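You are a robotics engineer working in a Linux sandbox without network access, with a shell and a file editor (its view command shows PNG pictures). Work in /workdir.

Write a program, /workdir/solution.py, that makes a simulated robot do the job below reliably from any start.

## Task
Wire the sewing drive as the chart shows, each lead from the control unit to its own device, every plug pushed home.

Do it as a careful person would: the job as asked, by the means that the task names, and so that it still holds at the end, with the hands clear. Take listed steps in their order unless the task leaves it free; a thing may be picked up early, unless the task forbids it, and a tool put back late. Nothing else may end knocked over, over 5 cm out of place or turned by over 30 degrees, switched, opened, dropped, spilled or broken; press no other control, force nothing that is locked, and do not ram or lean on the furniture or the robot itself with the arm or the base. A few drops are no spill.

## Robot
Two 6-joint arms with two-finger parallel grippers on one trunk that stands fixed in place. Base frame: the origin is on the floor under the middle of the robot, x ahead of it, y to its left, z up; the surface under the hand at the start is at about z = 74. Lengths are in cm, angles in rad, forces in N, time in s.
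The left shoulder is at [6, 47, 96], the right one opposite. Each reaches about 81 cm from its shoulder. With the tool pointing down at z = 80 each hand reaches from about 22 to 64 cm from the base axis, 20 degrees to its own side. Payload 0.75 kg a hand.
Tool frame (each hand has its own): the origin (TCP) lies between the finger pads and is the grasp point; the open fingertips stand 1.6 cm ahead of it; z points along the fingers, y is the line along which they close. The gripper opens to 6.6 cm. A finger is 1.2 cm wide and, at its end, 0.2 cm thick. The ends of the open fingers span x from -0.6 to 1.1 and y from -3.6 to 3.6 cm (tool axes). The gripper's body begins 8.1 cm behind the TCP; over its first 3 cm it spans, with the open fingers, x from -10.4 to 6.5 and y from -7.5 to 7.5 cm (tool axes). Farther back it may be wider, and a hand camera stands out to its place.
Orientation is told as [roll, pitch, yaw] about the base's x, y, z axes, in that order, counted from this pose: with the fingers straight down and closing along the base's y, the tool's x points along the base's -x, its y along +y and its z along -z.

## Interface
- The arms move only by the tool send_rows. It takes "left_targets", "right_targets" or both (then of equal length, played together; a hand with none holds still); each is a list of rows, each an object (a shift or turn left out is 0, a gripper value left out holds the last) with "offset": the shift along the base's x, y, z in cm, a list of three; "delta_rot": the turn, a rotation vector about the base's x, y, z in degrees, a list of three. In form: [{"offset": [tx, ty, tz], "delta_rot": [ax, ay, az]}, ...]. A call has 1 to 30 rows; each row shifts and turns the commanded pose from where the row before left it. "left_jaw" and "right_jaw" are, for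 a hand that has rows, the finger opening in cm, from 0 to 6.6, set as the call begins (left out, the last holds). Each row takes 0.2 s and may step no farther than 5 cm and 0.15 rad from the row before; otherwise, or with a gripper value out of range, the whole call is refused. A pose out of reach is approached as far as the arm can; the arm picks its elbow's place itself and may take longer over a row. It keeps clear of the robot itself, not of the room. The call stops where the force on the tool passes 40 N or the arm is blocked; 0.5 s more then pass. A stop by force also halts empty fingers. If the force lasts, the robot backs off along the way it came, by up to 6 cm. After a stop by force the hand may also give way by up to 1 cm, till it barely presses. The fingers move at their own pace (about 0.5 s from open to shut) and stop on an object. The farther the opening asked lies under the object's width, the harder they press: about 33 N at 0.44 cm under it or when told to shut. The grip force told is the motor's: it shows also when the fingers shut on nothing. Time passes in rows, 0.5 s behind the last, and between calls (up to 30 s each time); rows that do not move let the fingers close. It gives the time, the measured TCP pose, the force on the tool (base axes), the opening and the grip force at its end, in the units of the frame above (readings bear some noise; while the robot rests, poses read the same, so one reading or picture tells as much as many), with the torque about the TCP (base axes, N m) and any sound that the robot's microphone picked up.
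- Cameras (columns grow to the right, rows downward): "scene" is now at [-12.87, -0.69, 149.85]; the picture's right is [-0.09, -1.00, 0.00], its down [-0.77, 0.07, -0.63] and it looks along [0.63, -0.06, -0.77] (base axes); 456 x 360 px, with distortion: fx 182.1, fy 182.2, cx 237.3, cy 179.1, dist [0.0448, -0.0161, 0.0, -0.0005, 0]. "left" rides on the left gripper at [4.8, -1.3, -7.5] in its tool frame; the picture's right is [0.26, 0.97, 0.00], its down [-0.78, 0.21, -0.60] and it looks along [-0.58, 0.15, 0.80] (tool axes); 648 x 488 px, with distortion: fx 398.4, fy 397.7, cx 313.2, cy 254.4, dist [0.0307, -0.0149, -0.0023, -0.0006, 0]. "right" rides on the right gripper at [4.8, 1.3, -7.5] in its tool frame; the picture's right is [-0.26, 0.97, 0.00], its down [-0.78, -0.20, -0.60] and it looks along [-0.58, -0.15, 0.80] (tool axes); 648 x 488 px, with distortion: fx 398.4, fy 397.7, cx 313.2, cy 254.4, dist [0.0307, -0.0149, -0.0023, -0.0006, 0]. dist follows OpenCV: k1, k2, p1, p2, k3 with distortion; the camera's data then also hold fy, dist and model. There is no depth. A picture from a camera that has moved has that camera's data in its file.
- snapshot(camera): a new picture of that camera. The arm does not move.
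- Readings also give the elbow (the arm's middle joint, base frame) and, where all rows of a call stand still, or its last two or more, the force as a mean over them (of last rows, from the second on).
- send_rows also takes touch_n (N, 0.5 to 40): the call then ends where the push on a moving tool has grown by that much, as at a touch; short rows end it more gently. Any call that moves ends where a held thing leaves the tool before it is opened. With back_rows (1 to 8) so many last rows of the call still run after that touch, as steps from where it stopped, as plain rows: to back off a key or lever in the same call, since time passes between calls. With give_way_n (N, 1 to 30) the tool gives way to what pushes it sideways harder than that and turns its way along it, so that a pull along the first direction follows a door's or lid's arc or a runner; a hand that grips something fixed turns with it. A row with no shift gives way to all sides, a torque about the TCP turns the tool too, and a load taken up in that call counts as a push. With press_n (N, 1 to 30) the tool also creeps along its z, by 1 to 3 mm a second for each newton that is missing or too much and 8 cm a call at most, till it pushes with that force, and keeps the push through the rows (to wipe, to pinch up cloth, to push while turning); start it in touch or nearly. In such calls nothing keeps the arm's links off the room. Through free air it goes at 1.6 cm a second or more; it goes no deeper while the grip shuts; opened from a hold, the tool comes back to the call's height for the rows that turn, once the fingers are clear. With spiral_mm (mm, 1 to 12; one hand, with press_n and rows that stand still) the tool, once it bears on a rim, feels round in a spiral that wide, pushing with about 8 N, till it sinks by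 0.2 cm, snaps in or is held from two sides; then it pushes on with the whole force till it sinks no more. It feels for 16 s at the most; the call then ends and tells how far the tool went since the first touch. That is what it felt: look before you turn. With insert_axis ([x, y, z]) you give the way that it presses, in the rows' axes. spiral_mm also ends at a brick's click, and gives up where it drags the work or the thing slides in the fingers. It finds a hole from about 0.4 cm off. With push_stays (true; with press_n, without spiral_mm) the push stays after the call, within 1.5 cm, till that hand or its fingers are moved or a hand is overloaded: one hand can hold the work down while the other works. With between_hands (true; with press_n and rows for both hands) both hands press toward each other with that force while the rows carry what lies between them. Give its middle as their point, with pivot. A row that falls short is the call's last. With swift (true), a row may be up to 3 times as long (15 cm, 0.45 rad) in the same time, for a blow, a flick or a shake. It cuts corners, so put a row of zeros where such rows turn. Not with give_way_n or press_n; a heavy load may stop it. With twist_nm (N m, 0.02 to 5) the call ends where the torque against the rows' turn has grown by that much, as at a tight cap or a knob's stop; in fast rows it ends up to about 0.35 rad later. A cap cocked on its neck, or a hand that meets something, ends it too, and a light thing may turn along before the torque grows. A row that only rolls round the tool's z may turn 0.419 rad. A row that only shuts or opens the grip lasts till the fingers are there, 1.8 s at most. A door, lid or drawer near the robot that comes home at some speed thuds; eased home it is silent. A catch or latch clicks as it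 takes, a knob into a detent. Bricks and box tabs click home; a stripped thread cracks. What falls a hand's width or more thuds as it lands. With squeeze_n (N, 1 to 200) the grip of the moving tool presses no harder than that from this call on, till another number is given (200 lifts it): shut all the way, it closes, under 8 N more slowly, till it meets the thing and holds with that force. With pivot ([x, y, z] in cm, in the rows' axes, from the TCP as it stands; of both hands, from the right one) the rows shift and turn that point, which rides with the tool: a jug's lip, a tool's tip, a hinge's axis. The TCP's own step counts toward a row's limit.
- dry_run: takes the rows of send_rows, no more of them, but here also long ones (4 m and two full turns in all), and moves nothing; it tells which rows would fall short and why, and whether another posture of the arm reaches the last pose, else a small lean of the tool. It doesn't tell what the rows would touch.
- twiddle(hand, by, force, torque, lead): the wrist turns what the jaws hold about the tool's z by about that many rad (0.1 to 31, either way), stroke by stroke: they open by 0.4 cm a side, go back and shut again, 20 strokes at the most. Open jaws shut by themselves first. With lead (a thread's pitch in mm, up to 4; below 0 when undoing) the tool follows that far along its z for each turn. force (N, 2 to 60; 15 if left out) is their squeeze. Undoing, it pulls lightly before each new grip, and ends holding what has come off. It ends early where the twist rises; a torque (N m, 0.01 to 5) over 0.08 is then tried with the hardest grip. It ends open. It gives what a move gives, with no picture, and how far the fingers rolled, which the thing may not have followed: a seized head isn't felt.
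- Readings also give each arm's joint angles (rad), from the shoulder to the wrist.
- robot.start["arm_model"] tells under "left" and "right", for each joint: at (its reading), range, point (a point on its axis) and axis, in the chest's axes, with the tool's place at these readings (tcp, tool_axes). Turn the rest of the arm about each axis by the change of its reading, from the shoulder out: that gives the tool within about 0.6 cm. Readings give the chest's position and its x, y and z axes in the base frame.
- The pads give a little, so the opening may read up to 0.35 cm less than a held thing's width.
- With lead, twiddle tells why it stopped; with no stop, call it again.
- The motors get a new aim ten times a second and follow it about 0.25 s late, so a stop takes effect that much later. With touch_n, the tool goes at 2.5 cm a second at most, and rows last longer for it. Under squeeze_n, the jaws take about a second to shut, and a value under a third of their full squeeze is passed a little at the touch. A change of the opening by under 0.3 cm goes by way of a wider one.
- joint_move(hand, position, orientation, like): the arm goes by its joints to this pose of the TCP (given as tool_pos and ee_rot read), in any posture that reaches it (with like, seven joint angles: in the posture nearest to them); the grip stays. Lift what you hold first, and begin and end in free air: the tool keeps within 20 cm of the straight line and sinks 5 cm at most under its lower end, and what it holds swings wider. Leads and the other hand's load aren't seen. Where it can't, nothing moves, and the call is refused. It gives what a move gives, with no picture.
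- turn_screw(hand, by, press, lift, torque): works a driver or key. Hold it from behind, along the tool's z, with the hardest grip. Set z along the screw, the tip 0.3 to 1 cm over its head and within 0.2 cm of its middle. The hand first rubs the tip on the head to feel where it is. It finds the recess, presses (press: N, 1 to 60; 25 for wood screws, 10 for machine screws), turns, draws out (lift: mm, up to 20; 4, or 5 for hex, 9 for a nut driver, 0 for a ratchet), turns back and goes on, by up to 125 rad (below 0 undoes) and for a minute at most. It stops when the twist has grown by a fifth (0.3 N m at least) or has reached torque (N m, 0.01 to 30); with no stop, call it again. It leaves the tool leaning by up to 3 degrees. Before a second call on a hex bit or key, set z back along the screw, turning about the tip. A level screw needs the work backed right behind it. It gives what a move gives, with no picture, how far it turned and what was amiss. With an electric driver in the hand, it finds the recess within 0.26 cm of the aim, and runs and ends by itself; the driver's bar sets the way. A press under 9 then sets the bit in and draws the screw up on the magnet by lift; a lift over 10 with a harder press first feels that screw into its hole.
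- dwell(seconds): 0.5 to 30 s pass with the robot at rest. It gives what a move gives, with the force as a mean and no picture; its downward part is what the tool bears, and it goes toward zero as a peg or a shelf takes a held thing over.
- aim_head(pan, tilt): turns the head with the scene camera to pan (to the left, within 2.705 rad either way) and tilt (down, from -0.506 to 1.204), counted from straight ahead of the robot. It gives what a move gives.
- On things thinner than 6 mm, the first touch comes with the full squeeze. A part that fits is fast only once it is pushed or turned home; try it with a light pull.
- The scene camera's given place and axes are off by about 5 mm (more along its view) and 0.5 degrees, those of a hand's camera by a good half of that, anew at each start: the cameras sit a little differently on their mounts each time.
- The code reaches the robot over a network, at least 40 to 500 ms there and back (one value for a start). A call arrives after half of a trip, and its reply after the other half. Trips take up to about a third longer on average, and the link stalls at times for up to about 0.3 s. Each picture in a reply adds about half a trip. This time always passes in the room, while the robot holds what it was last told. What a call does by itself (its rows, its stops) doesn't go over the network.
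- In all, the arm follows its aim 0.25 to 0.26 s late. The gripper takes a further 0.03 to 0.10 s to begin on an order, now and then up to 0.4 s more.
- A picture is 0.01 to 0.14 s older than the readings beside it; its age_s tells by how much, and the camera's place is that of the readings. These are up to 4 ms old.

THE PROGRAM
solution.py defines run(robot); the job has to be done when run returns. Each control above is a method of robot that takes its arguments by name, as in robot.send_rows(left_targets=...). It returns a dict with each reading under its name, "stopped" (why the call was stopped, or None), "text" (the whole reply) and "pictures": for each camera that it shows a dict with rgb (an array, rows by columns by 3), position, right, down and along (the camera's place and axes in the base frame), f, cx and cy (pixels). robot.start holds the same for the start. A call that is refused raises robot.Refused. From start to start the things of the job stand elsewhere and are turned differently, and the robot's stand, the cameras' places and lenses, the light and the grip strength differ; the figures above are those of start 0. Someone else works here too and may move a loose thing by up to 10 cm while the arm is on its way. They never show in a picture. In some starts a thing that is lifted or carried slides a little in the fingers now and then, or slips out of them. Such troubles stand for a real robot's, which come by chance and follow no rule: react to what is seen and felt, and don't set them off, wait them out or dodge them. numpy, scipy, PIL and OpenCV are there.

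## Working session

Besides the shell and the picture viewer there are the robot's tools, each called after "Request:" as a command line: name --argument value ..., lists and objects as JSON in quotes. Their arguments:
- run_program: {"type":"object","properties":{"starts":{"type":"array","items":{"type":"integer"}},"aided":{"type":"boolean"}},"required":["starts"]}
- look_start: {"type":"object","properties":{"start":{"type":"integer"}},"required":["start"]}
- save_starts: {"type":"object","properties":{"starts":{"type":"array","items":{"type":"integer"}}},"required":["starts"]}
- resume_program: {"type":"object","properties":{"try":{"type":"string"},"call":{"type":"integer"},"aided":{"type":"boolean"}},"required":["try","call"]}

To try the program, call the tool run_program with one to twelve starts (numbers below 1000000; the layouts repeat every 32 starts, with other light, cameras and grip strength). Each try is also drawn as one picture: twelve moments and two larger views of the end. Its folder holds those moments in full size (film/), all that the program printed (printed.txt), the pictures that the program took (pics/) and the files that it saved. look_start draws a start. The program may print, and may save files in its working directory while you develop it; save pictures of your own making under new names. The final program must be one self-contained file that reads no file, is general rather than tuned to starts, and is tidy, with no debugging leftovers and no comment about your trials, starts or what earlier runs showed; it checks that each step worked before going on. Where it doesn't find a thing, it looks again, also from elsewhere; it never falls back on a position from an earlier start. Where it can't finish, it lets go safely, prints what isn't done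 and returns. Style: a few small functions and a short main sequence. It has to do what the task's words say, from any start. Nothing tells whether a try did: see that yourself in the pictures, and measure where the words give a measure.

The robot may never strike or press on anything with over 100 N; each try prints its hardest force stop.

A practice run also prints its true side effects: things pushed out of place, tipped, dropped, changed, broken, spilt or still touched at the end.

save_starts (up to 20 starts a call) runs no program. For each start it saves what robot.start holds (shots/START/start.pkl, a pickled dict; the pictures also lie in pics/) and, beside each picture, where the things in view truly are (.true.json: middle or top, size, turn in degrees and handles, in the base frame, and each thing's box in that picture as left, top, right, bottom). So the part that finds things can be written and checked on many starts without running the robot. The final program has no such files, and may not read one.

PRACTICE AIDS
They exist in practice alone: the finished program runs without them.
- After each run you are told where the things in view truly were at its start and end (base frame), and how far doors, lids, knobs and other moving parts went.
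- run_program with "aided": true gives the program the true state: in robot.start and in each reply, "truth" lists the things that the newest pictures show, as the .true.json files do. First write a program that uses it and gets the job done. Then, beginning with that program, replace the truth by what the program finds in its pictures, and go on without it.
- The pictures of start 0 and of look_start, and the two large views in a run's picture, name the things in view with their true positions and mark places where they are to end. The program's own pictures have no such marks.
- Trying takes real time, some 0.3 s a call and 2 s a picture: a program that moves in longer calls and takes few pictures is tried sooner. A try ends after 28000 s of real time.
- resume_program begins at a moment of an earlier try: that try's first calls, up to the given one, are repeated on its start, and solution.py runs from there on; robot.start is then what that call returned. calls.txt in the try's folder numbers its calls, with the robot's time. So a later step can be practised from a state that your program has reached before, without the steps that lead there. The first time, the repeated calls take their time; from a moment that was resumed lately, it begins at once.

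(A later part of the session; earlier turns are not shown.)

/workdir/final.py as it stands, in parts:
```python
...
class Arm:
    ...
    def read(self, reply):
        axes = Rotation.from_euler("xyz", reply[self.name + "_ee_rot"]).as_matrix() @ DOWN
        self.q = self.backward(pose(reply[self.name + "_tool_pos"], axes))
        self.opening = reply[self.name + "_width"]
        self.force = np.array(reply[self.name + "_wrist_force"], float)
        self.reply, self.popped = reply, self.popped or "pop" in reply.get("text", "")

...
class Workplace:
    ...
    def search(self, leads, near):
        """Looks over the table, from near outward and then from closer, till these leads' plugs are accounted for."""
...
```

View /workdir/v/a.png

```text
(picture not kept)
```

```bash
cd /workdir; cat src/ce_plugs.py src/e_table.py
```

```text
# ---------------------------------------------------------------- plugs

COLOURS = ("yellow", "red", "green", "blue", "white")
# A plug's frame lies in the middle of its body, x toward its tip.
BODY_END = 1.5
Shape = namedtuple("Shape", "half_width half_height tip round body")
Plug = namedtuple("Plug", "colour pose score")


def rod(*rings, sides=8):
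    """Corners of a body along x; each ring is its place and its half width across the flats."""
    angles = (np.arange(sides) + 0.5) * 2 * np.pi / sides
    return np.array([(x, r * np.cos(a), r * np.sin(a)) for x, flats in rings
                     for r in [flats / np.cos(np.pi / sides)] for a in angles])


def rounded_block(half, radius):
    corners = np.array(list(product((-1, 1), repeat=3))) * (np.array(half) - radius)
    bulges = radius * unit(np.array([d for d in product((-1.0, 0.0, 1.0), repeat=3) if any(d)]))
    points = (corners[:, None] + bulges).reshape(-1, 3)
    return points[ConvexHull(points).vertices]


ROUND_BODY = rod((-1.49, 0.7), (-1.45, 0.74), (1.45, 0.74), (1.49, 0.7))
FLAT_BODY = rounded_block((1.495, 0.993, 0.7), 0.2)
BOOT = rod((-BODY_END, 0.425), (-2.47, 0.285), sides=16)
BOOT_FACES = ConvexHull(rod((-BODY_END, 0.5), (-4, 0.4))).equations
SHAPES = {"jack": Shape(0.75, 0.75, 3.0, True, ROUND_BODY), "barrel": Shape(0.75, 0.75, 0.95, True, ROUND_BODY),
          "flat": Shape(1.0, 0.7, 0.9, False, FLAT_BODY), "square": Shape(1.0, 0.7, 1.3, False, FLAT_BODY)}

CELL = 0.15
TABLE_CORNER = np.array([TABLE_EDGE_X - 6, -75.0])
TABLE_GRID = np.dstack([*np.meshgrid(np.arange(TABLE_CORNER[0], 6, CELL), np.arange(TABLE_CORNER[1], 75, CELL),
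                                     indexing="ij")])
TABLE_GRID = np.dstack([TABLE_GRID, np.full(TABLE_GRID.shape[:2], 0.6)])
ON_TABLE = (TABLE_GRID[..., 0] > TABLE_EDGE_X + 0.8) & (np.abs(TABLE_GRID[..., 1]) < 60)


def wood_colour(view):
    """The table's colour in this picture, or None where too little of it shows."""
    grid = TABLE_GRID[::6, ::6]
    pixels, shown = view.project(grid)
    colours = view.sample(view.rgb, pixels)[shown & ON_TABLE[::6, ::6] & (grid[..., 0] < -1)].astype(float)
    red, green, blue = colours.T
    colours = colours[(red > 1.1 * green) & (red < 1.6 * green) & (blue > 0.4 * green) & (blue < 0.85 * green)]
    return np.median(colours, axis=0) if len(colours) > 100 else None


def colour_shares(rgb, wood):
    """How surely each pixel has each lead's colour, judged against the table's colour."""
    smooth = cv2.GaussianBlur(rgb.astype(np.float32), (0, 0), 0.8)
    red, green, blue = np.moveaxis((smooth + 3) / np.float32(wood + 3), -1, 0)
    u, v = np.log(red / green), np.log(blue / green)
    lit = ramp(np.maximum(np.maximum(red, green), 0.7 * blue), 0.22, 0.32)
    return {"yellow": lit * ramp(-v, 0.22, 0.42) * ramp(np.abs(u + 0.04), 0.3, 0.2),
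            "red": lit * ramp(u, 0.16, 0.34),
            "green": lit * ramp(-u - 0.66 * v, 0.18, 0.34) * ramp(-u, 0.2, 0.35),
            "blue": lit * ramp(v, 0.52, 0.66),
            "white": ramp(v, 0.17, 0.28) * ramp(v, 0.62, 0.52) * ramp(np.abs(u + 0.66 * v), 0.2, 0.12)
            * ramp(blue, 0.65, 1.05)}


def shadow(corners, eye):
    """The outline that a convex body covers on the table's grid, seen from eye."""
    flat = eye[:2] + (corners[:, :2] - eye[:2]) * (eye[2] - TABLE_GRID[0, 0, 2]) / (eye[2] - corners[:, 2:])
    return cv2.convexHull(flat.astype(np.float32))[:, 0]


def plug_template(shape, lying, eye, half=26):
    """Weights round a plug that lies like this: positive on it, negative next to it."""
    def mask(corners):
        image = np.zeros((2 * half + 1, 2 * half + 1), np.uint8)
        outline_ = (shadow(apply(lying, corners), eye) - lying[:2, 3]) / CELL + half
        return cv2.fillConvexPoly(image, np.round(16 * outline_[:, ::-1]).astype(np.int32), 1, shift=4)
    body, boot = mask(shape.body * 0.95), mask(BOOT * [1, 0.8, 0.8])
    cable = mask(rod((-2.4, 0.3), (-3.4, 0.6)))
    ring = cv2.dilate(body | boot, cv2.getStructuringElement(cv2.MORPH_ELLIPSE, (7, 7)))
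    weights = np.where(body, 1, np.where(boot, 2, -1.0 * ring * (1 - cable))).astype(np.float32)
    return weights / np.abs(weights).sum()


def match_plug(signal, cell, shape, eye, reach=10, half=26):
    """The best way for a plug to lie near this cell of the table's grid, and its score."""
    patch = cv2.getRectSubPix(signal, (2 * (reach + half) + 1,) * 2, (float(cell[1]), float(cell[0])))
    postures = [(0, shape.half_height, 0)] + ([] if shape.round else [(np.pi / 2, shape.half_width, 0.06)])
    best = (-1, None)
    for (roll, height, doubt), yaw in product(postures, np.arange(36) * np.pi / 18):
        lying = pose(TABLE_GRID[cell] * [1, 1, 0] + height * Z, turn(yaw * Z) @ turn(roll * X))
        scores = cv2.matchTemplate(patch, plug_template(shape, lying, eye, half), cv2.TM_CCORR) - doubt
        if scores.max() > best[0]:
            off = CELL * (np.array(np.unravel_index(scores.argmax(), scores.shape)) - reach)
            best = (scores.max(), shifted(lying, (*off, 0)))
    return best


def detect_plugs(share, known, colour, shape, eye):
    """Plugs in one colour's share of the table's grid."""
    signal = ((2 * share - 1) * known).astype(np.float32)
    thickness = cv2.distanceTransform(cv2.morphologyEx((signal > 0).astype(np.uint8), cv2.MORPH_CLOSE, np.ones((2, 2))),
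                                      cv2.DIST_L2, 5) * CELL
    thickness[thickness > 2] = 0
    plugs = []
    for _ in range(6):
        cell = np.unravel_index(thickness.argmax(), thickness.shape)
        if thickness[cell] < 0.5:
            break
        score, lying = match_plug(signal, cell, shape, eye)
        cv2.circle(thickness, (int(cell[1]), int(cell[0])), 7, 0, -1)
        if score > 0.45 and all(np.linalg.norm(lying[:3, 3] - p.pose[:3, 3]) > 1.3 for p in plugs):
            plugs.append(Plug(colour, lying, score))
            covered = np.round((shadow(apply(lying, shape.body), eye) - TABLE_CORNER) / CELL).astype(np.int32)[:, ::-1]
            cv2.fillConvexPoly(thickness, covered, 0)
            cv2.fillConvexPoly(signal, covered, 0)
    return plugs


def silhouette(corners, eye):
    """Edge points round a convex body as seen from eye."""
    ahead = unit(corners.mean(0) - eye)
    across = unit(np.cross(ahead, np.eye(3)[np.abs(ahead).argmin()]))
    rays = corners - eye
    flat = np.c_[rays @ across, rays @ np.cross(ahead, across)] / (rays @ ahead)[:, None]
    rim = corners[cv2.convexHull(np.float32(1000 * flat), returnPoints=False)[:, 0]]
    sides = np.roll(rim, 1, axis=0) - rim
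    counts = (np.linalg.norm(sides, axis=1) / 0.1).astype(int)
    side = np.repeat(np.arange(len(rim)), counts)
    share = (np.arange(len(side)) - (np.cumsum(counts) - counts)[side] + 0.5) / counts[side]
    places = rim[side] + share[:, None] * sides[side]
    return np.c_[places, unit(sides[side]), unit(corners.mean(0) - places), np.full(len(side), 0.01)]


def behind(planes, points, eye):
    """Whether the ray from eye to each point meets the convex body with these faces."""
    start, speed = planes[:, :3] @ eye + planes[:, 3], (points - eye) @ planes[:, :3].T
    meets = -start / np.where(np.abs(speed) < 1e-9, 1e-9, speed)
    return np.where(speed < 0, meets, 0).max(1) < np.minimum(np.where(speed >= 0, meets, 9).min(1), 0.995)


def plug_edges(view, shape, camera, holders):
    """A plug's outline in its own frame, less what the camera's own fingers and those of the holders hide."""
    eye = camera[:3, 3]
    body, boot = silhouette(shape.body, eye), silhouette(BOOT, eye)
    body = body[~behind(BOOT_FACES, eye + 2 * (body[:, :3] - eye), eye)]
    boot = boot[~behind(ConvexHull(1.05 * shape.body).equations, eye + 2 * (boot[:, :3] - eye), eye)]
    edges = np.r_[body, boot[np.abs(boot[:, 3]) > 0.5]]
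    hands = [(camera @ inverse(view.mount), view.opening), *holders]
    for (hold, opening), side, faces in product(hands, (1, -1), FINGER_FACES):
        points = apply(inverse(hold), np.r_[[eye], edges[:, :3]]) * [1, side, 1] - (opening / 2 + 0.08) * Y
        edges = edges[~behind(faces, points[1:], points[0])]
    return edges


def fit_plug(view, colour, shape, expected, spread, tries=((0,) * 6,), holders=()):
    """The plug's pose on the bench from its outline, with the share of that outline that was seen.

    spread tells how far the pose may be off and tries where else to start, both in the plug's axes.
    A holder is another hand on the plug: its pose in the plug's frame and its opening.
    """
    inward = slopes_of(cv2.GaussianBlur(view.shares[colour], (0, 0), 2))
    contrast = np.sqrt((slopes_of(cv2.GaussianBlur(view.rgb.astype(np.float32), (0, 0), 0.9)) ** 2).sum((2, 3)))
    steepness = np.hypot(inward[..., 0], inward[..., 1])
    gain = contrast * ramp(steepness, 0.03, 0.08) / (steepness + 1e-6)
    slopes = np.dstack([inward * gain[..., None], view.slopes[..., 2]])
    camera = inverse(expected) @ view.camera
    lever = np.eye(6)
    lever[:3, 3:] = np.cross(np.eye(3), camera[:3, 3]).T
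    stiffness = np.linalg.inv(lever @ np.diag(np.square(spread)) @ lever.T)
    bare = copy(view)
    bare.hidden = np.zeros_like(view.hidden)
    pixel = view.f / np.linalg.norm(camera[:3, 3])
    gates = [max(1.2, pixel * g) for g in (0.3, 0.2, 0.14, 0.1, 0.06, 0.04, 0.03, 0.03)]
    starts = [inverse(nudged(np.eye(4), np.array(step, float))) @ camera for step in tries]
    fits = [fit_edges(bare, start, lambda c: plug_edges(view, shape, c, holders), slopes, camera, stiffness, gates)
            for start in starts]
    camera, _, match = max(fits, key=lambda fit: fit[2].sum() * fit[2].mean())
    return Plug(colour, view.camera @ inverse(camera), match.mean())


def right_way_round(view, plug):
    """The plug, turned round if no cable leaves the end that was taken for its boot."""
    fan = np.array([list(product([x], np.linspace(-0.8, 0.8, 7), (-0.5, 0, 0.5))) for x in (3.3, 3.55, 3.8)])
    pixels, shown = view.project(apply(plug.pose, np.r_[-fan, fan]))
    boot, tip = np.maximum(view.sample(view.shares[plug.colour], pixels), ~shown).max(1).reshape(2, -1).mean(1)
    note('TROUBLE reversed', plug.colour, brief(plug.pose), boot, tip) if boot < 0.3 and tip > 0.7 else None
    return plug._replace(pose=plug.pose @ pose(axes=turn(np.pi * Z))) if boot < 0.3 and tip > 0.7 else plug
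# ---------------------------------------------------------------- what lies on the table

SEEN_CLOSELY = 1.0   # the score of a plug that was seen from right under the fingers


class Lead:
    """A lead, the sockets that it belongs in (by their y), and those in which its plugs are home."""

    def __init__(self, colour, circuit):
        self.colour, self.circuit, self.shape = colour, circuit, SHAPES[circuit.kind]
        self.sockets, self.home = (circuit.unit_y, circuit.device.y), set()
        self.setbacks = 0   # how often it was handled since one of its plugs last went home
        self.landings = []   # where its other plug was laid down after hoisting it

    def empty_sockets(self):
        return [y for y in self.sockets if y not in self.home]

    def place_name(self, y):
        return f"{self.circuit.name} socket of the " + ("control unit" if y == self.circuit.unit_y else "device")


def home_pose(y, roll=0.0):
    return pose((-BODY_END, y, SOCKET_Z), turn(roll * X))


def heading(plugs):
    return np.arctan2(plugs[..., 1, 0], plugs[..., 0, 0])


def upright(plug):
    """The frame at a plug with its x along the plug and its z straight up."""
    return pose(plug[:3, 3], turn(heading(plug) * Z))


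def roll_of(plug, shape):
    """How far a plug is rolled from lying flat, up to a quarter turn either way."""
    return 0.0 if shape.round else wrap(2 * np.arctan2(plug[2, 1], plug[2, 2])) / 2


def tilt_of(plug):
    """How far a plug that its cable props up points downward."""
    return -np.arcsin(plug[2, 0]) if abs(plug[2, 0]) > 0.1 else 0.0


def axis_height(shape, roll):
    return shape.half_width * abs(np.sin(roll)) + shape.half_height * abs(np.cos(roll))


def plug_in_socket(view, lead, y):
    """The plug that sticks in a socket, straight or else pulled askew; None if this picture shows none."""
    home, shape = home_pose(y), lead.shape
    if view.project(apply(home, shape.body))[1].mean() < 0.8:
        return None
    seen = fit_plug(view, lead.colour, shape, home, (1.0, 0.08, 0.08, 0.3 if shape.round else 0.05, 0.05, 0.05),
                    [(-out, 0, 0, 0, 0, 0) for out in np.arange(0, shape.tip, 0.6)])
    note('home fit', lead.colour, y, seen.score, gap(seen.pose, home) * [1, 1, 1, 57, 57, 57], truth_gap(seen))
    if seen.score > 0.3 and np.linalg.norm(gap(seen.pose, home)[1:3]) < 0.5:
        return seen
    askew = [home @ pose(BODY_END * X, turn(np.array(tilt))) @ pose(-(BODY_END + 0.3) * X)
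             for tilt in ((0, 0, 0.25), (0, 0, -0.25), (0, -0.25, 0), (0, 0.25, 0))]
    fits = [fit_plug(view, lead.colour, shape, T, (0.4, 0.2, 0.2, 0.1, 0.12, 0.12)) for T in askew]
    seen = max(fits, key=lambda fit: fit.score)
    note('askew fit', lead.colour, y, seen.score, gap(seen.pose, home) * [1, 1, 1, 57, 57, 57], truth_gap(seen))
    return seen if seen.score > 0.6 and seen.pose[2, 3] > SOCKET_Z - 0.7 else None


def whole(shape):
    """Corners of a plug's parts: its body, its boot and its tip."""
    return [shape.body, BOOT, rod((BODY_END, 0.35), (BODY_END + shape.tip, 0.35))]


def cells_of(points):
    return np.round((points[..., :2] - TABLE_CORNER) / CELL).astype(np.int32)[..., ::-1]


def covered(image, frames, along, across, step=CELL):
    """The marked area of a map in two strips, on either side of the x axis of a frame or of a stack of them."""
    xs, ys = np.arange(*along, step), np.arange(*across, step)
    xs, ys = [grid.ravel() for grid in np.meshgrid(xs, np.r_[ys, -ys])]
    points = np.swapaxes(frames[..., [0, 1, 3]] @ np.array([xs, ys, np.ones_like(xs)]), -1, -2)
    values = View.sample(image, cells_of(points).reshape(-1, len(xs), 2))
    return values.sum(1).reshape(frames.shape[:-2]) * step ** 2


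class Table:
    """The loose plugs and the cables on the table, as the newest pictures have them."""

    def __init__(self, leads):
        self.leads = leads
        self.cables = {colour: np.zeros(TABLE_GRID.shape[:2], bool) for colour in COLOURS}
        self.plugs = []
        self.disturb()

    def disturb(self):
        """From now on, nothing counts as freshly seen."""
        self.fresh, self.seen = [], np.zeros(TABLE_GRID.shape[:2], np.float32)

    def is_fresh(self, plug):
        return any(plug is p for p in self.fresh)

    def forget(self, plug):
        self.plugs = [p for p in self.plugs if p is not plug]

    def lose(self, lead):
        self.plugs = [p for p in self.plugs if p.colour != lead.colour]

    def trust(self, colour, lying):
        """Notes a plug's pose from a close look, which looks from above do not overrule while it stays there."""
        self.plugs.append(Plug(colour, lying, SEEN_CLOSELY))
        self.fresh.append(self.plugs[-1])

    def loose(self, lead):
        return [p for p in self.plugs if p.colour == lead.colour]

    def shows_cable(self, lead, place):
        return (np.linalg.norm(TABLE_GRID[self.cables[lead.colour]][:, :2] - place, axis=1) < 10).sum() > 20

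    def update(self, view):
        eye, camera = view.camera[:3, 3], inverse(view.camera)
        for lead in self.leads.values():
            for y in lead.home:
                view.hide(apply(camera @ home_pose(y), np.r_[lead.shape.body, BOOT]), 3)
        rays = eye - TABLE_GRID
        pixels, known = view.project(TABLE_GRID)
        known &= (TABLE_GRID[..., 0] < -0.4) & (np.hypot(rays[..., 0], rays[..., 1]) < 1.5 * rays[..., 2])
        shares = {colour: view.sample(view.shares[colour], pixels) for colour in COLOURS}
        shares["white"] *= ON_TABLE
        anything = np.max(list(shares.values()), axis=0)
        for colour, lead in self.leads.items():
            share = shares[colour]
            if lead.empty_sockets():
                found = detect_plugs(share, known & (anything < share + 0.5), colour, lead.shape, eye)
                found = [right_way_round(view, plug) for plug in found]
                self.merge(lead, found, known)
                for plug, part in product(found, (1.08 * lead.shape.body, BOOT)):
                    cv2.fillConvexPoly(share, cells_of(shadow(apply(plug.pose, part), eye)), 0)
            self.cables[colour][known] = share[known] > 0.6
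        for plug in self.plugs:   # a metal tip looks like white cable
            tip = rod((BODY_END, 0.6), (BODY_END + self.leads[plug.colour].shape.tip + 0.3, 0.6))
            cv2.fillConvexPoly(self.cables["white"].view(np.uint8), cells_of(shadow(apply(plug.pose, tip), eye)), 0)
        self.seen[known] = 1

    def merge(self, lead, found, known):
        """Takes a picture's plugs of one lead in place of those that it should have shown."""
        def in_sight(plug):
            columns, rows = cells_of(apply(plug.pose, 1.3 * lead.shape.body)).T
            return known[np.clip(rows, 0, len(known) - 1), np.clip(columns, 0, known.shape[1] - 1)].all()

        confirmed = [p for p in self.loose(lead) if any(apart(p.pose, f.pose) < 1.5 for f in found)
                     and (self.is_fresh(p) or p.score == SEEN_CLOSELY)]
        old = confirmed + [p for p in self.loose(lead) if not in_sight(p)]
        self.fresh += found + confirmed
        kept = []
        for plug in sorted(found + old, key=lambda p: -p.score - 0.25 * self.is_fresh(p)):
            if all(apart(plug.pose, p.pose) > 1.5 for p in kept):
                kept.append(plug)
        self.lose(lead)
        self.plugs += kept[:len(lead.empty_sockets())]

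    def crowd(self, but):
        """Maps of the cables and of the loose plugs, without this one plug or this whole lead.

        A finished lead counts more, since its loop stands above the table and can be pulled out.
        """
        cables = np.max([self.cables[c] * np.float32(1 if lead.empty_sockets() else 1.5)
                         for c, lead in self.leads.items() if lead is not but], axis=0)
        plugs = np.zeros_like(cables)
        for plug in self.plugs:
            lead = self.leads[plug.colour]
            for part in whole(lead.shape) if plug is not but and lead is not but else ():
                cv2.fillConvexPoly(plugs, cv2.convexHull(cells_of(apply(plug.pose, part))), 1)
        return cables, plugs
```

```bash
cd /workdir; sed -n 1,215p src/f_plan.py; cat ed.py ev.sh build.py devtools.py
```

```text
# ---------------------------------------------------------------- choosing what to do

# A grasp pinches a plug that far along it, the hand slanting toward the plug's boot by slant and leaning round its
# axis by lean; hold is the tool's pose in the plug's level frame. An edgewise grasp is on a plug that lies on its
# narrow side. A plain grasp serves for plugging in; crossed tells of a cable over the plug ahead of the fingers.
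Grasp = namedtuple("Grasp", "cost arm plug along slant backward hold lean edgewise opening plain crossed")
# A job takes a plug to a socket or to a spot on the table. With a landing, the whole lead is first hoisted clear of
# the others, and its other plug is laid down there. With a relay, the plug is handed to the other arm on the way.
Job = namedtuple("Job", "cost grasp socket spot landing relay", defaults=[None] * 5)
# The other arm's grasp, and the plug's pose as it takes it.
Relay = namedtuple("Relay", "grasp meeting")
NO_JOB = Job(np.inf)
PITCHES = np.radians([-30, -15, 0, 10, 20, 28, 35, 40])
ROLLS = np.radians([0, -12, 12, -22, 22, -32, 32])
ALONGS = {-0.1: 0.0, -0.55: 0.3, 0.35: 0.8, -0.95: 1.0, 0.9: 1.5, -2.35: 3.0, 3.0: 3.0}   # with their costs
GIVING, TAKING = 0.9, -0.8   # where along a plug the two hands of a relay hold it
FINGER_GAP = 0.55
THIN = 0.35   # half the width of a plug's boot or tip
CABLE_LENGTH = 42.0
HANG = 47.0   # a lead that hangs from this height clears the table, but for its plug's tip
TOW, TRAIL = 8.0, 24.0   # how far its other plug is towed when it is laid down, and how far behind the hand
DETOUR = 7.0   # the cost of putting a plug down on the way
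HOPELESS = 25.0
NO_LOAD = np.zeros((0, 3))


def clearance(tool, opening, leads, load=NO_LOAD):
    """The least distance of the hand and its load from what stands on the bench and from plugs that are home."""
    finger = FINGER_POINTS + opening / 2 * Y
    body = apply(tool, HAND)
    points = np.r_[body, apply(tool, np.r_[finger, finger * [1, -1, 1], load])]
    seated = [((-3.6, y - lead.shape.half_width, SOCKET_Z - 0.7), (0, y + lead.shape.half_width, SOCKET_Z + 0.7))
              for lead in leads.values() for y in lead.home]
    boxes = np.array(FIXTURES + seated, float)
    boxes = boxes[((boxes[:, 0] < points.max(0) + 2) & (boxes[:, 1] > points.min(0) - 2)).all(1)]
    near = points[points[:, 0] > -6, None]
    outside = np.maximum(np.maximum(boxes[:, 0] - near, near - boxes[:, 1]), 0)
    return min(np.sqrt((outside ** 2).sum(-1).min(initial=4.0)), body[:, 2].min() - 1.2, points[:, 2].min() + 0.4)


def pinch(along, pitch, backward, reach):
    """The tool's pose in a level plug's frame, its fingers ending just short of that far under the plug's axis."""
    height = 0.17 + 1.65 * np.cos(pitch) + 0.62 * abs(np.sin(pitch)) - reach
    ahead = along + height * np.tan(pitch) * (1 if backward else -1)
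    return tool_pose((ahead, 0, height), np.pi * backward, pitch)


def leaning(lean):
    return pose(axes=turn(lean * X))


def drawn_back(tools, distance):
    return tools @ pose(-distance * Z)


def ways_to_lean(shape, frame, askew, on_body):
    """Ways to lean the hand, with their costs, for a plug that is rolled askew from resting on a face.

    The closing fingers square up a body that is a little askew. Next to the drive, the hand may lean away from it.
    """
    lean = np.clip(askew - np.clip(askew, -0.2, 0.2), -0.45, 0.45)
    aways = np.sign(frame[0, 1]) * np.array([0, 0.22, 0.44] if frame[0, 3] > -7 else [0])
    return [(lean + away, 6 * abs(away) + 3 * abs(lean)) for away in aways
            if shape.round or not on_body or abs(lean + away - askew) < 0.35]


def cable_cost(cables, frame, shape, along, inner):
    """The cost of the cables round a grasp, and whether one crosses the plug ahead of the fingers."""
    pads = (along - 0.85, along + 0.85)
    crossed = covered(cables, frame, (along, BODY_END + shape.tip + 0.5), (0, shape.half_width + 0.5)) > 0.4
    hooked = covered(np.float32(cables > 1), frame, (-BODY_END - 2, pads[1]), (0, shape.half_width + 1)) > 0.5
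    under_pads = covered(cables, frame, pads, (inner + 0.15, inner + FINGER_GAP + 0.5))
    return 6 * under_pads + 4 * covered(cables, frame, pads, (0, inner)) + 2 * crossed + 3 * hooked, crossed


def ways_to_grasp(arm, plug, table, failed):
    """Grasps on the body, the boot or the tip."""
    shape, frame, (cables, others) = table.leads[plug.colour].shape, upright(plug.pose), table.crowd(plug)
    roll = roll_of(plug.pose, shape)
    edgewise = abs(roll) > np.pi / 4
    askew = roll - edgewise * np.sign(roll) * np.pi / 2
    half_width, half_height = (shape.half_height, shape.half_width) if edgewise else shape[:2]
    tried = [g for g in failed if g.plug.colour == plug.colour and apart(g.plug.pose, plug.pose) < 2.5]
    for along in [a for a in ALONGS if a < BODY_END + shape.tip - 1]:
        inner = THIN if abs(along) > BODY_END else half_width
        hindrance, crossed = cable_cost(cables, frame, shape, along, inner)
        for lean, cost in ways_to_lean(shape, frame, askew, abs(along) < BODY_END):
            reach = axis_height(shape, roll) - (inner + FINGER_GAP + 0.1) * abs(np.sin(lean))
            cost += ALONGS[along] + hindrance + 6 * ramp(plug.score, 0.7, 0.45)
            for pitch, backward in product(PITCHES, (False, True)) if reach > 0.3 else ():
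                hold = pinch(along, pitch, backward, min(reach, half_height))
                slant = tilt_of(plug.pose) + (-pitch if backward else pitch)
                room, overhang = arm.room(frame @ leaning(lean) @ hold), -2.2 * np.sin(slant)
                if room > 0.02 and (along > -BODY_END or overhang < 0.1):
                    fingers = (along - 0.8 + min(overhang, 0), along + 0.8 + max(overhang, 0))
                    extra = 12 * covered(others, frame, fingers, (inner + 0.15, inner + FINGER_GAP + 0.5))
                    extra += 4 * ramp(room, 0.3, 0) + 1.5 * abs(pitch - 0.4)
                    extra += sum(1 + 2 * (g.along == along) + (g.slant == slant) + (g.arm is arm) for g in tried)
                    plain = not (backward or edgewise) and reach > 0.45 and 0 <= slant < 0.75 and -1 < along < 0.5
                    yield Grasp(cost + extra, arm, plug, along, slant, backward, hold, lean, edgewise,
                                2 * (inner + FINGER_GAP), plain, crossed)


def way_into(arm, lead, y, hold, leads, margin, rolls=ROLLS):
    """The cost of seating a plug that is held like this, and its roll in the socket; None if it can't be done."""
    ways, opening = [], 2 * lead.shape.half_width + 0.6
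    for roll in rolls if lead.shape.round else [0]:
        tool = home_pose(y, roll) @ hold
        approach = [shifted(tool, (x, 0, z)) for x, z in product((0, -lead.shape.tip - 4.5), (0, 3))]
        room = arm.room(np.array(approach)).min()
        if room > margin - 0.1:
            ways.append((4 * ramp(room, 0.45, 0) + abs(roll), roll))
    stretch = lead.shape.tip * ramp(np.linalg.norm((apply(arm.base(), arm.shoulder) - y * Y)[:2]), 58, 72)
    for cost, roll in sorted(ways):
        tool = home_pose(y, roll) @ hold
        if min(clearance(shifted(tool, up * Z), opening, leads) for up in (0, 3)) > 0.1 + margin:
            return cost + stretch, roll
    return None


def true_hold(hold, lying):
    """A hold in the frame of the plug itself, which may have lain tilted."""
    return pose(axes=turn(-tilt_of(lying) * Y)) @ hold


def way_down(spots, grasp):
    """The tool's poses for letting a plug go at these spots, the way it lay before."""
    return spots @ pose((0.3 + 0.3 * grasp.edgewise + 2 * abs(tilt_of(grasp.plug.pose))) * Z) @ grasp.hold


def way_to_hoist(arm, shape, hold, edgewise, start, landing):
    """Three poses of the tool: the held lead hangs over start, then beyond the landing, then its other plug lies there.

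    The held plug points upward as far as can be, since a cable keeps a sharp bend. A flat plug comes to lie flat if
    the held one's broad way lies across the landing.
    """
    facing = heading(landing) + np.pi / 2 * edgewise
    yaws = [facing + np.pi, facing] + ([0, 0.5, -0.5, 1, -1] if shape.round else [])
    places = np.array([start, apply(landing, (BODY_END + shape.tip + TOW) * X), apply(landing, -TRAIL * X)])
    places[:, 2] = HANG + shape.tip, HANG + shape.tip, 27
    leans = np.array([[tool_pose((0, 0, 0), yaw, pitch) for pitch in np.radians(range(20, 96, 15))] for yaw in yaws])
    tools = np.array([pose(place) @ leans for place in places]) @ pose(-apply(inverse(hold), -5 * X))
    upward = np.minimum(tools[..., 2, :3] @ hold[0, :3], [[[1]], [[1]], [[0.5]]])
    merit = 10 * np.minimum(arm.room(tools), 0.25) + upward
    best = merit.max(2).min(0).argmax()
    return tools[range(3), best, merit[:, best].argmax(1)]


def giving_pose(meetings, taker, hold):
    """The pose of the tool that holds a plug edgewise while the taker's fingers go onto its narrow sides."""
    return meetings @ leaning(taker.side * np.pi / 2) @ hold


def landings_around(x, y, shape, margin):
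    """Where a lead's other plug can be laid down, this far from the table's edge, while the held one goes to x, y.

    With them come their costs for lying so near that much of the cable is slack.
    """
    spots = np.array([pose((px, py, shape.half_height), turn((np.arctan2(py - y, px - x) + askew) * Z))
                      for px, py, askew in product((-19, -17, -14.5, -12, -10), range(-48, 49, 2), (0, 0.5, -0.5))
                      if 12 < np.hypot(px - x, py - y) < 34])
    ahead, behind_ = (spots[:, 0, 3] + length * spots[:, 0, 0] for length in (BODY_END + shape.tip + TOW, -TRAIL))
    spots = spots[(np.maximum(ahead, behind_) < -5) & (ahead > TABLE_EDGE_X + margin) & (behind_ > TABLE_EDGE_X + 2)]
    return spots, 4 * ramp(np.linalg.norm(spots[:, :2, 3] - (x, y), axis=1), 20, 12)


def winding(arm, plugs, backward, y):
    """In turns, the wrist's angle at these plugs less the angle through which a cable from socket y curves to them.

    Where a move changes this, it twists the cable, which then coils up or rolls its plug over.
    """
    away = plugs[..., :3, 3] - apply(arm.base(), arm.shoulder)
    waist, yaw = np.arctan2(away[..., 1], away[..., 0]), heading(plugs)
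    curve = np.pi + 1.5 * np.arctan2(y - plugs[..., 1, 3], -plugs[..., 0, 3])
    return (waist + wrap(yaw + np.pi * backward - waist) - curve - wrap(yaw - curve)) / (2 * np.pi)


def burial(lead, spots):
    """The harm in finishing a lead while another's plug lies at each of these spots, and so within its loop."""
    half, x, y = np.ptp(lead.sockets) / 2, spots[..., 0, 3], spots[..., 1, 3]
    depth = np.sqrt(2 * (CABLE_LENGTH / np.pi) ** 2 - half ** 2)
    within = ramp(np.hypot(np.minimum(x + 4, 0) / depth, (y - np.mean(lead.sockets)) / (half + 1)), 1.3, 0.9)
    return within * (2 + 6 * ramp(x, -12, -5))


class Planner:
    """Finds the cheapest next job. Leads are wired one after the other, so that each lies over the earlier ones."""

    def __init__(self, arms, table):
        self.arms, self.table, self.leads = arms, table, table.leads
        self.failed, self.known = [], {}
        self.in_hand = None   # the lead that was moved last, and so lies on top
        self.loops = {}   # the leads whose loops are to be kept free, each with a weight

    def begun(self):
        return [lead for lead in self.leads.values() if len(lead.home) == 1]

    def next_job(self):
        """A job for a plug on the table. Costs after the grasp count little, since they are due in any order."""
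        self.known, best, least = {}, NO_JOB, np.inf
        for lead, delay in sorted(self.delays().items(), key=lambda item: item[1]):
            job = self.job_for(lead) if delay < least else NO_JOB
            if job is not NO_JOB and delay + 0.7 * job.grasp.cost + 0.3 * job.cost < least:
                best, least = job, delay + 0.7 * job.grasp.cost + 0.3 * job.cost
        return best if best is NO_JOB or self.begun() else self.clearing_job(self.leads[best.grasp.plug.colour]) or best

    def waiting(self):
        return [lead for lead in self.leads.values() if not lead.home]

    def harm(self, lead, other):
        return sum(burial(lead, plug.pose) for plug in self.table.loose(other))

    def clearing_job(self, lead):
        """A job that takes another lead out of the loop that this one will make; None if none is worth its cost."""
        harms = {other: self.harm(lead, other) for other in self.waiting() if other is not lead and other.setbacks < 2}
def sub(f,a,b):
    f='/workdir/src/'+f if '/' not in f else f
    s=open(f).read();assert s.count(a)==1,(f,a,s.count(a));open(f,'w').write(s.replace(a,b))
def between(f,a,b,new):
    p='/workdir/src/'+f;s=open(p).read();assert s.count(a)==1,(a,s.count(a));i=s.index(a);j=s.index(b,i);open(p,'w').write(s[:i]+new+s[j:])
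#!/bin/bash
for d in runs/$1*; do echo "== $d"; grep -E "${3:-JOB|TROUBLE|HOME|route|Trace|Error|TEXT}" $d/out.txt | sed -E 's/ lean -?0.0//; s/ +/ /g; s/ PEEK done \[[^]]*\]//; s/spot False //; s/landing False //; s/landing/land/; s/ 0\.[78] yaw/ y/g; s/the (left|right) arm fell short/short/; s/; the commanded pose.*//' | cut -c1-${2:-150}; done
import glob,re
src=''.join(open(f).read() for f in sorted(glob.glob('/workdir/src/*.py')))
out='\n'.join(l for l in src.split('\n') if not l.strip().startswith('note('))
open('/workdir/final.py','w').write(out.rstrip()+'\n');compile(out,'final','exec')
assert 'note(' not in out
print(len(out.split('\n')),'lines, longest',max(map(len,out.split('\n'))))
import sys,pickle,numpy as np,cv2,time
np.set_printoptions(precision=2,suppress=True,linewidth=220)
def load_lib(parts='abcdefgh'):
    import glob,types
    m=types.ModuleType('lib');sys.modules['lib']=m
    src=''.join(open(f).read() for f in sorted(glob.glob('/workdir/src/*.py')) if f.split('/')[-1][0] in parts)
    import os
    if not os.path.exists('/tmp/lib_all.py') or open('/tmp/lib_all.py').read()!=src: open('/tmp/lib_all.py','w').write(src)
    exec(compile(src,'/tmp/lib_all.py','exec'),m.__dict__);return m
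class Spy:
    """records calls and the newest truth"""
    def __init__(s,robot,n=0): s.r=robot;s.start=robot.start;s.Refused=robot.Refused;s.n=n;s.truth=robot.start.get('truth');s.pic=None
    def __getattr__(s,k):
        if k.startswith('__'): raise AttributeError(k)
        def f(**a):
            s.n+=1;r=getattr(s.r,k)(**a)
            odd=[l for l in r.get('text','').split('\n') if l.strip() and not l.startswith(('left_','right_','chest','t:','head pan','stops so far','heard: snap')) and 'joints allow' not in l]
            if odd and k=='send_rows':
                log(s.n,'   TEXT',' | '.join(odd)[:400])
            if r.get('truth'): s.truth=r['truth']
            if r.get('pictures'): s.pic=list(r['pictures'].values())[0]
            return r
        return f
    def __reduce__(s): return (int,(s.n,))
_out=None
def log(*a):
    global _out
    if _out is None: _out=open('out.txt','w')
    print(*a,file=_out,flush=True)
def true_plugs(truth,o,name):
    out=[]
    for t in truth or []:
        if t['name']==name+' plug': out.append((np.array(t['centre'])-o,np.radians(t['yaw']+90),t['tilt']))
    return out
shots=[]
def install(L,robot):
    import atexit
    def look(a,tag='',name=None):
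        c0=a.camera_model(a.q)[0];v=a.look()
        log(robot.n,a.name,'LOOK',tag,v.located,'room %.2f'%a.room(a.tool()),'jump',L.gap(v.camera,c0)*[1,1,1,57,57,57],[ (t['centre'],t['yaw'],t['tilt']) for t in robot.truth or [] if t['name']==str(name)+' plug'])
        shots.append(dict(name=a.name,pic=robot.pic,camera=v.camera,mount=a.mount(),tool=a.tool(),opening=a.opening,truth=robot.truth,tag=tag,q=a.q))
        pickle.dump(shots,open('shots.pkl','wb'));return v
    def st(a,goal,tag=''):
        log(robot.n,tag,'t',a.reply['t'],'miss',L.gap(a.tool(),goal)*[1,1,1,57,57,57],'lead',L.gap(a.command,a.forward(a.q))[:3],'F',a.force,'w',a.opening,a.reply['stopped'],[l for l in a.reply['text'].split('\n') if not l.startswith(('left','right','chest','t:'))])
    return look,st
```

```bash
cd /workdir; ls runs | sed 's/_start.*//' | uniq -c | tail -14 | tr '\n' ' '; ls runs/038_start*/ | grep -v ck_ | sort | uniq -c | sort -rn | head -9; for f in runs/03[0-8]_start*/; do n=$(cat $f/log.txt $f/printed.txt 2>/dev/null | grep -c ' pull '); [ $n -gt 0 ] && echo -n "$f:$n "; done
```

```text
      8 026       8 027       4 028       8 029       8 030      12 031       2 032       6 033      10 034      12 035      12 036       1 037      12 038      10 039      12 solution.py
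     12 shots
     12 printed.txt
     12 pics
     12 peeks
     12 out.txt
     12 film.png
     12 film
     12 calls.txt
```

```bash
cd /workdir; python - <<'E'
import glob,re
# every push sequence in the logged runs: outcome
tot=0;rows=[]
for f in sorted(glob.glob('runs/0[23]*/out.txt')):
    if int(f[5:8])<26: continue
    L=open(f).read().split('\n');job=''
    i=0
    while i<len(L):
        l=L[i]
        if ' JOB ' in l: job=l
        if re.search(r'^\d+\s+push ',l):
            seq=[]
            while i<len(L) and (re.search(r'^\d+\s+push ',L[i]) or 'TEXT' in L[i]):
                if 'TEXT' not in L[i]: seq.append(L[i])
                i+=1
            tot+=1
            nxt=' '.join(L[i:i+3])
            st=sum('stopped' in s for s in seq)
            if 'hold fit' in nxt or st:
                j=job.split();rows.append('%s %s %s to %s stops %d | %s | %s'%(f[5:-8],j[2],j[3],j[-1],st,re.sub(' +',' ',seq[-1])[:110],'FAILED' if 'hold fit' in nxt else 'ok'))
            continue
        i+=1
print(tot);print('\n'.join(rows))
E
```

```text
983
026_start14 left green to -4.20 stops 2 | 268 push 6.78 [ 0.06 -0.07 -0.05 1.93 0.01 0.96] [-6.8 12. 2.2] stopped True | FAILED
026_start14 right green to -4.20 stops 0 | 314 push 13.33 [ 0.74 -0.01 -0.06 -1.08 -0.65 0.63] [-27.2 -15.5 2.2] None False | FAILED
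026_start8 left blue to 0.00 stops 0 | 575 push 9.34 [-1.27 -0.21 -0.09 0.23 0.05 -0.51] [-14.1 4.3 2.2] None False | FAILED
026_start8 left blue to 0.00 stops 0 | 594 push 8.90 [-1.27 -0.22 -0.03 -0.02 -0.16 -0.48] [-17.3 8.6 3.3] None False | FAILED
027_start40 left yellow to 8.40 stops 2 | 312 push 7.86 [-1.73 -0.09 -0.28 1.05 -0.12 0.76] [ 13.8 -11.8 3.4] stopped False | FAILED
027_start43 right white to -8.40 stops 2 | 252 push 17.76 [-0.29 0.23 -0.1 1.37 0.01 -1.44] [1.7 4.3 0.2] stopped False | FAILED
027_start43 right white to -39.50 stops 2 | 347 push 10.10 [-0.04 -0.21 -0.67 -0.51 -0.91 -2.18] [-4. -1.1 2.4] stopped False | FAILED
027_start43 right white to -39.50 stops 0 | 373 push 10.32 [-0.89 0.03 -0.14 -0.22 0.53 -0.02] [-33.7 -8.9 5.8] None False | FAILED
027_start46 left red to 4.20 stops 0 | 452 push 9.46 [-1.02 -0.42 -0.05 0.06 -0.39 -0.57] [ -5.5 -10.6 -2.3] None False | FAILED
027_start46 left red to 4.20 stops 0 | 472 push 10.20 [-1.02 -0.2 0.04 0.22 -0.13 -0.22] [-14.7 7.6 3.2] None False | FAILED
027_start46 left red to 4.20 stops 0 | 491 push 8.91 [-1.07 -0.39 0.01 -0.26 -0.08 -0.63] [-11.8 3.1 2.4] None False | FAILED
027_start46 left red to 4.20 stops 0 | 511 push 10.89 [-1.06 -0.36 -0.04 -0.14 -0.31 -0.55] [-15.5 6. 1.4] None False | FAILED
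027_start46 left red to 4.20 stops 0 | 531 push 10.13 [-1.06 -0.38 -0.04 -0.12 -0.07 -0.45] [-9.1 -5.5 -0.7] None False | FAILED
027_start46 left red to 4.20 stops 0 | 550 push 8.74 [-1.11 -0.32 -0.05 0.2 -0.18 -0.58] [-9.4 -0.4 0.5] None False | FAILED
027_start46 left red to 4.20 stops 0 | 1206 push 10.31 [-0.67 -0.13 0.02 -0.13 -0.03 -0.03] [-17.1 7.3 3.5] None False | FAILED
027_start46 left red to 4.20 stops 0 | 1233 push 10.35 [-0.69 -0.13 -0. -0.23 -0.23 -0.1 ] [-15.9 6.8 3.5] None False | FAILED
027_start46 left red to 4.20 stops 0 | 1259 push 10.23 [-0.69 -0.13 -0.07 -0.05 0.03 -0.28] [-17.7 9.1 3.3] None False | FAILED
027_start46 left red to 4.20 stops 0 | 1283 push 9.28 [-0.7 -0.15 0.08 -0.05 -0.25 -0.05] [-17.9 14.3 5. ] None False | FAILED
027_start46 left red to 4.20 stops 0 | 1306 push 10.32 [-0.75 -0.27 0.03 0.36 -0.22 -0.55] [-15.6 11. 3.2] None False | FAILED
027_start46 left red to 4.20 stops 0 | 1326 push 8.73 [-1.13 -0.36 -0.1 0.1 0.11 -0.75] [-15.7 11.6 3. ] None False | FAILED
029_start72 right blue to -20.00 stops 0 | 138 push 8.80 [-1.22 0.2 -0.06 -0.8 0.19 0.45] [-17. -5.2 1.5] None False | FAILED
031_start106 left red to 22.50 stops 2 | 369 push 9.97 [-0.01 -0.03 -0.06 1.02 0.11 0.41] [-3.3 2.8 3. ] stopped False | FAILED
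031_start107 left green to -4.20 stops 2 | 312 push 8.11 [ 0.11 -0.06 -0.03 1.04 0.16 -0.13] [-1.7 2.2 2.7] stopped False | FAILED
031_start110 right red to 4.20 stops 0 | 686 push 2.00 [-0.42 0.39 -0.71 0.43 0.09 -8.1 ] [-0.7 8.7 -0.1] None False | FAILED
031_start110 right red to 4.20 stops 0 | 710 push 8.98 [-1.16 0.14 -0.08 -0.19 0.13 -0.04] [-15.7 -9.5 3.2] None False | FAILED
034_start48 left yellow to 8.40 stops 2 | 395 push 8.82 [-0.96 -0.25 -0.2 0.66 -0.06 -0.68] [ 10.1 -10.7 2.3] stopped False | FAILED
034_start48 left yellow to 8.40 stops 2 | 434 push 11.32 [-1.19 -0.13 -0.13 0.88 0.08 0.96] [ 5.1 -2.3 1.6] stopped False | FAILED
034_start51 left yellow to 8.40 stops 2 | 612 push 11.87 [-0.1 -0.14 -0.14 -0.06 -1.1 -0.23] [10. -9.3 -2. ] stopped False | FAILED
034_start51 left yellow to 8.40 stops 2 | 661 push 14.27 [-0.67 -0.18 -0.35 0.3 -1.43 0.52] [-17.4 15.5 1.6] stopped False | FAILED
035_start148 right white to -39.50 stops 0 | 351 push 15.54 [-0.54 -0.15 -0.17 -0.46 0.5 0.19] [-30.2 -0.1 3.5] None False | FAILED
036_start194 left red to 22.50 stops 0 | 198 push 10.77 [-0.72 -0.08 -0.21 0.39 0.14 -0.76] [-23.6 5.4 3.2] None False | FAILED
038_start195 right green to -4.20 stops 2 | 593 push 9.09 [-1. 0.3 -0.16 -0.88 -0.23 0.17] [1.5 0.4 0.8] stopped False | FAILED
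038_start198 left yellow to 8.40 stops 0 | 307 push 8.79 [-2.94 -0.14 -0.09 -0.26 0.06 0.01] [-13.2 2.8 1.8] None False | FAILED
038_start213 left red to 22.50 stops 0 | 594 push 8.70 [-0.87 -0.24 -0.22 0.41 0.07 0.02] [-13.2 0.1 3.8] None False | FAILED
038_start243 left yellow to 8.40 stops 2 | 485 push 8.77 [ 0.01 -0.03 0.01 2.14 0.78 0.56] [ 8.9 -13.3 -0.6] stopped True | FAILED
```

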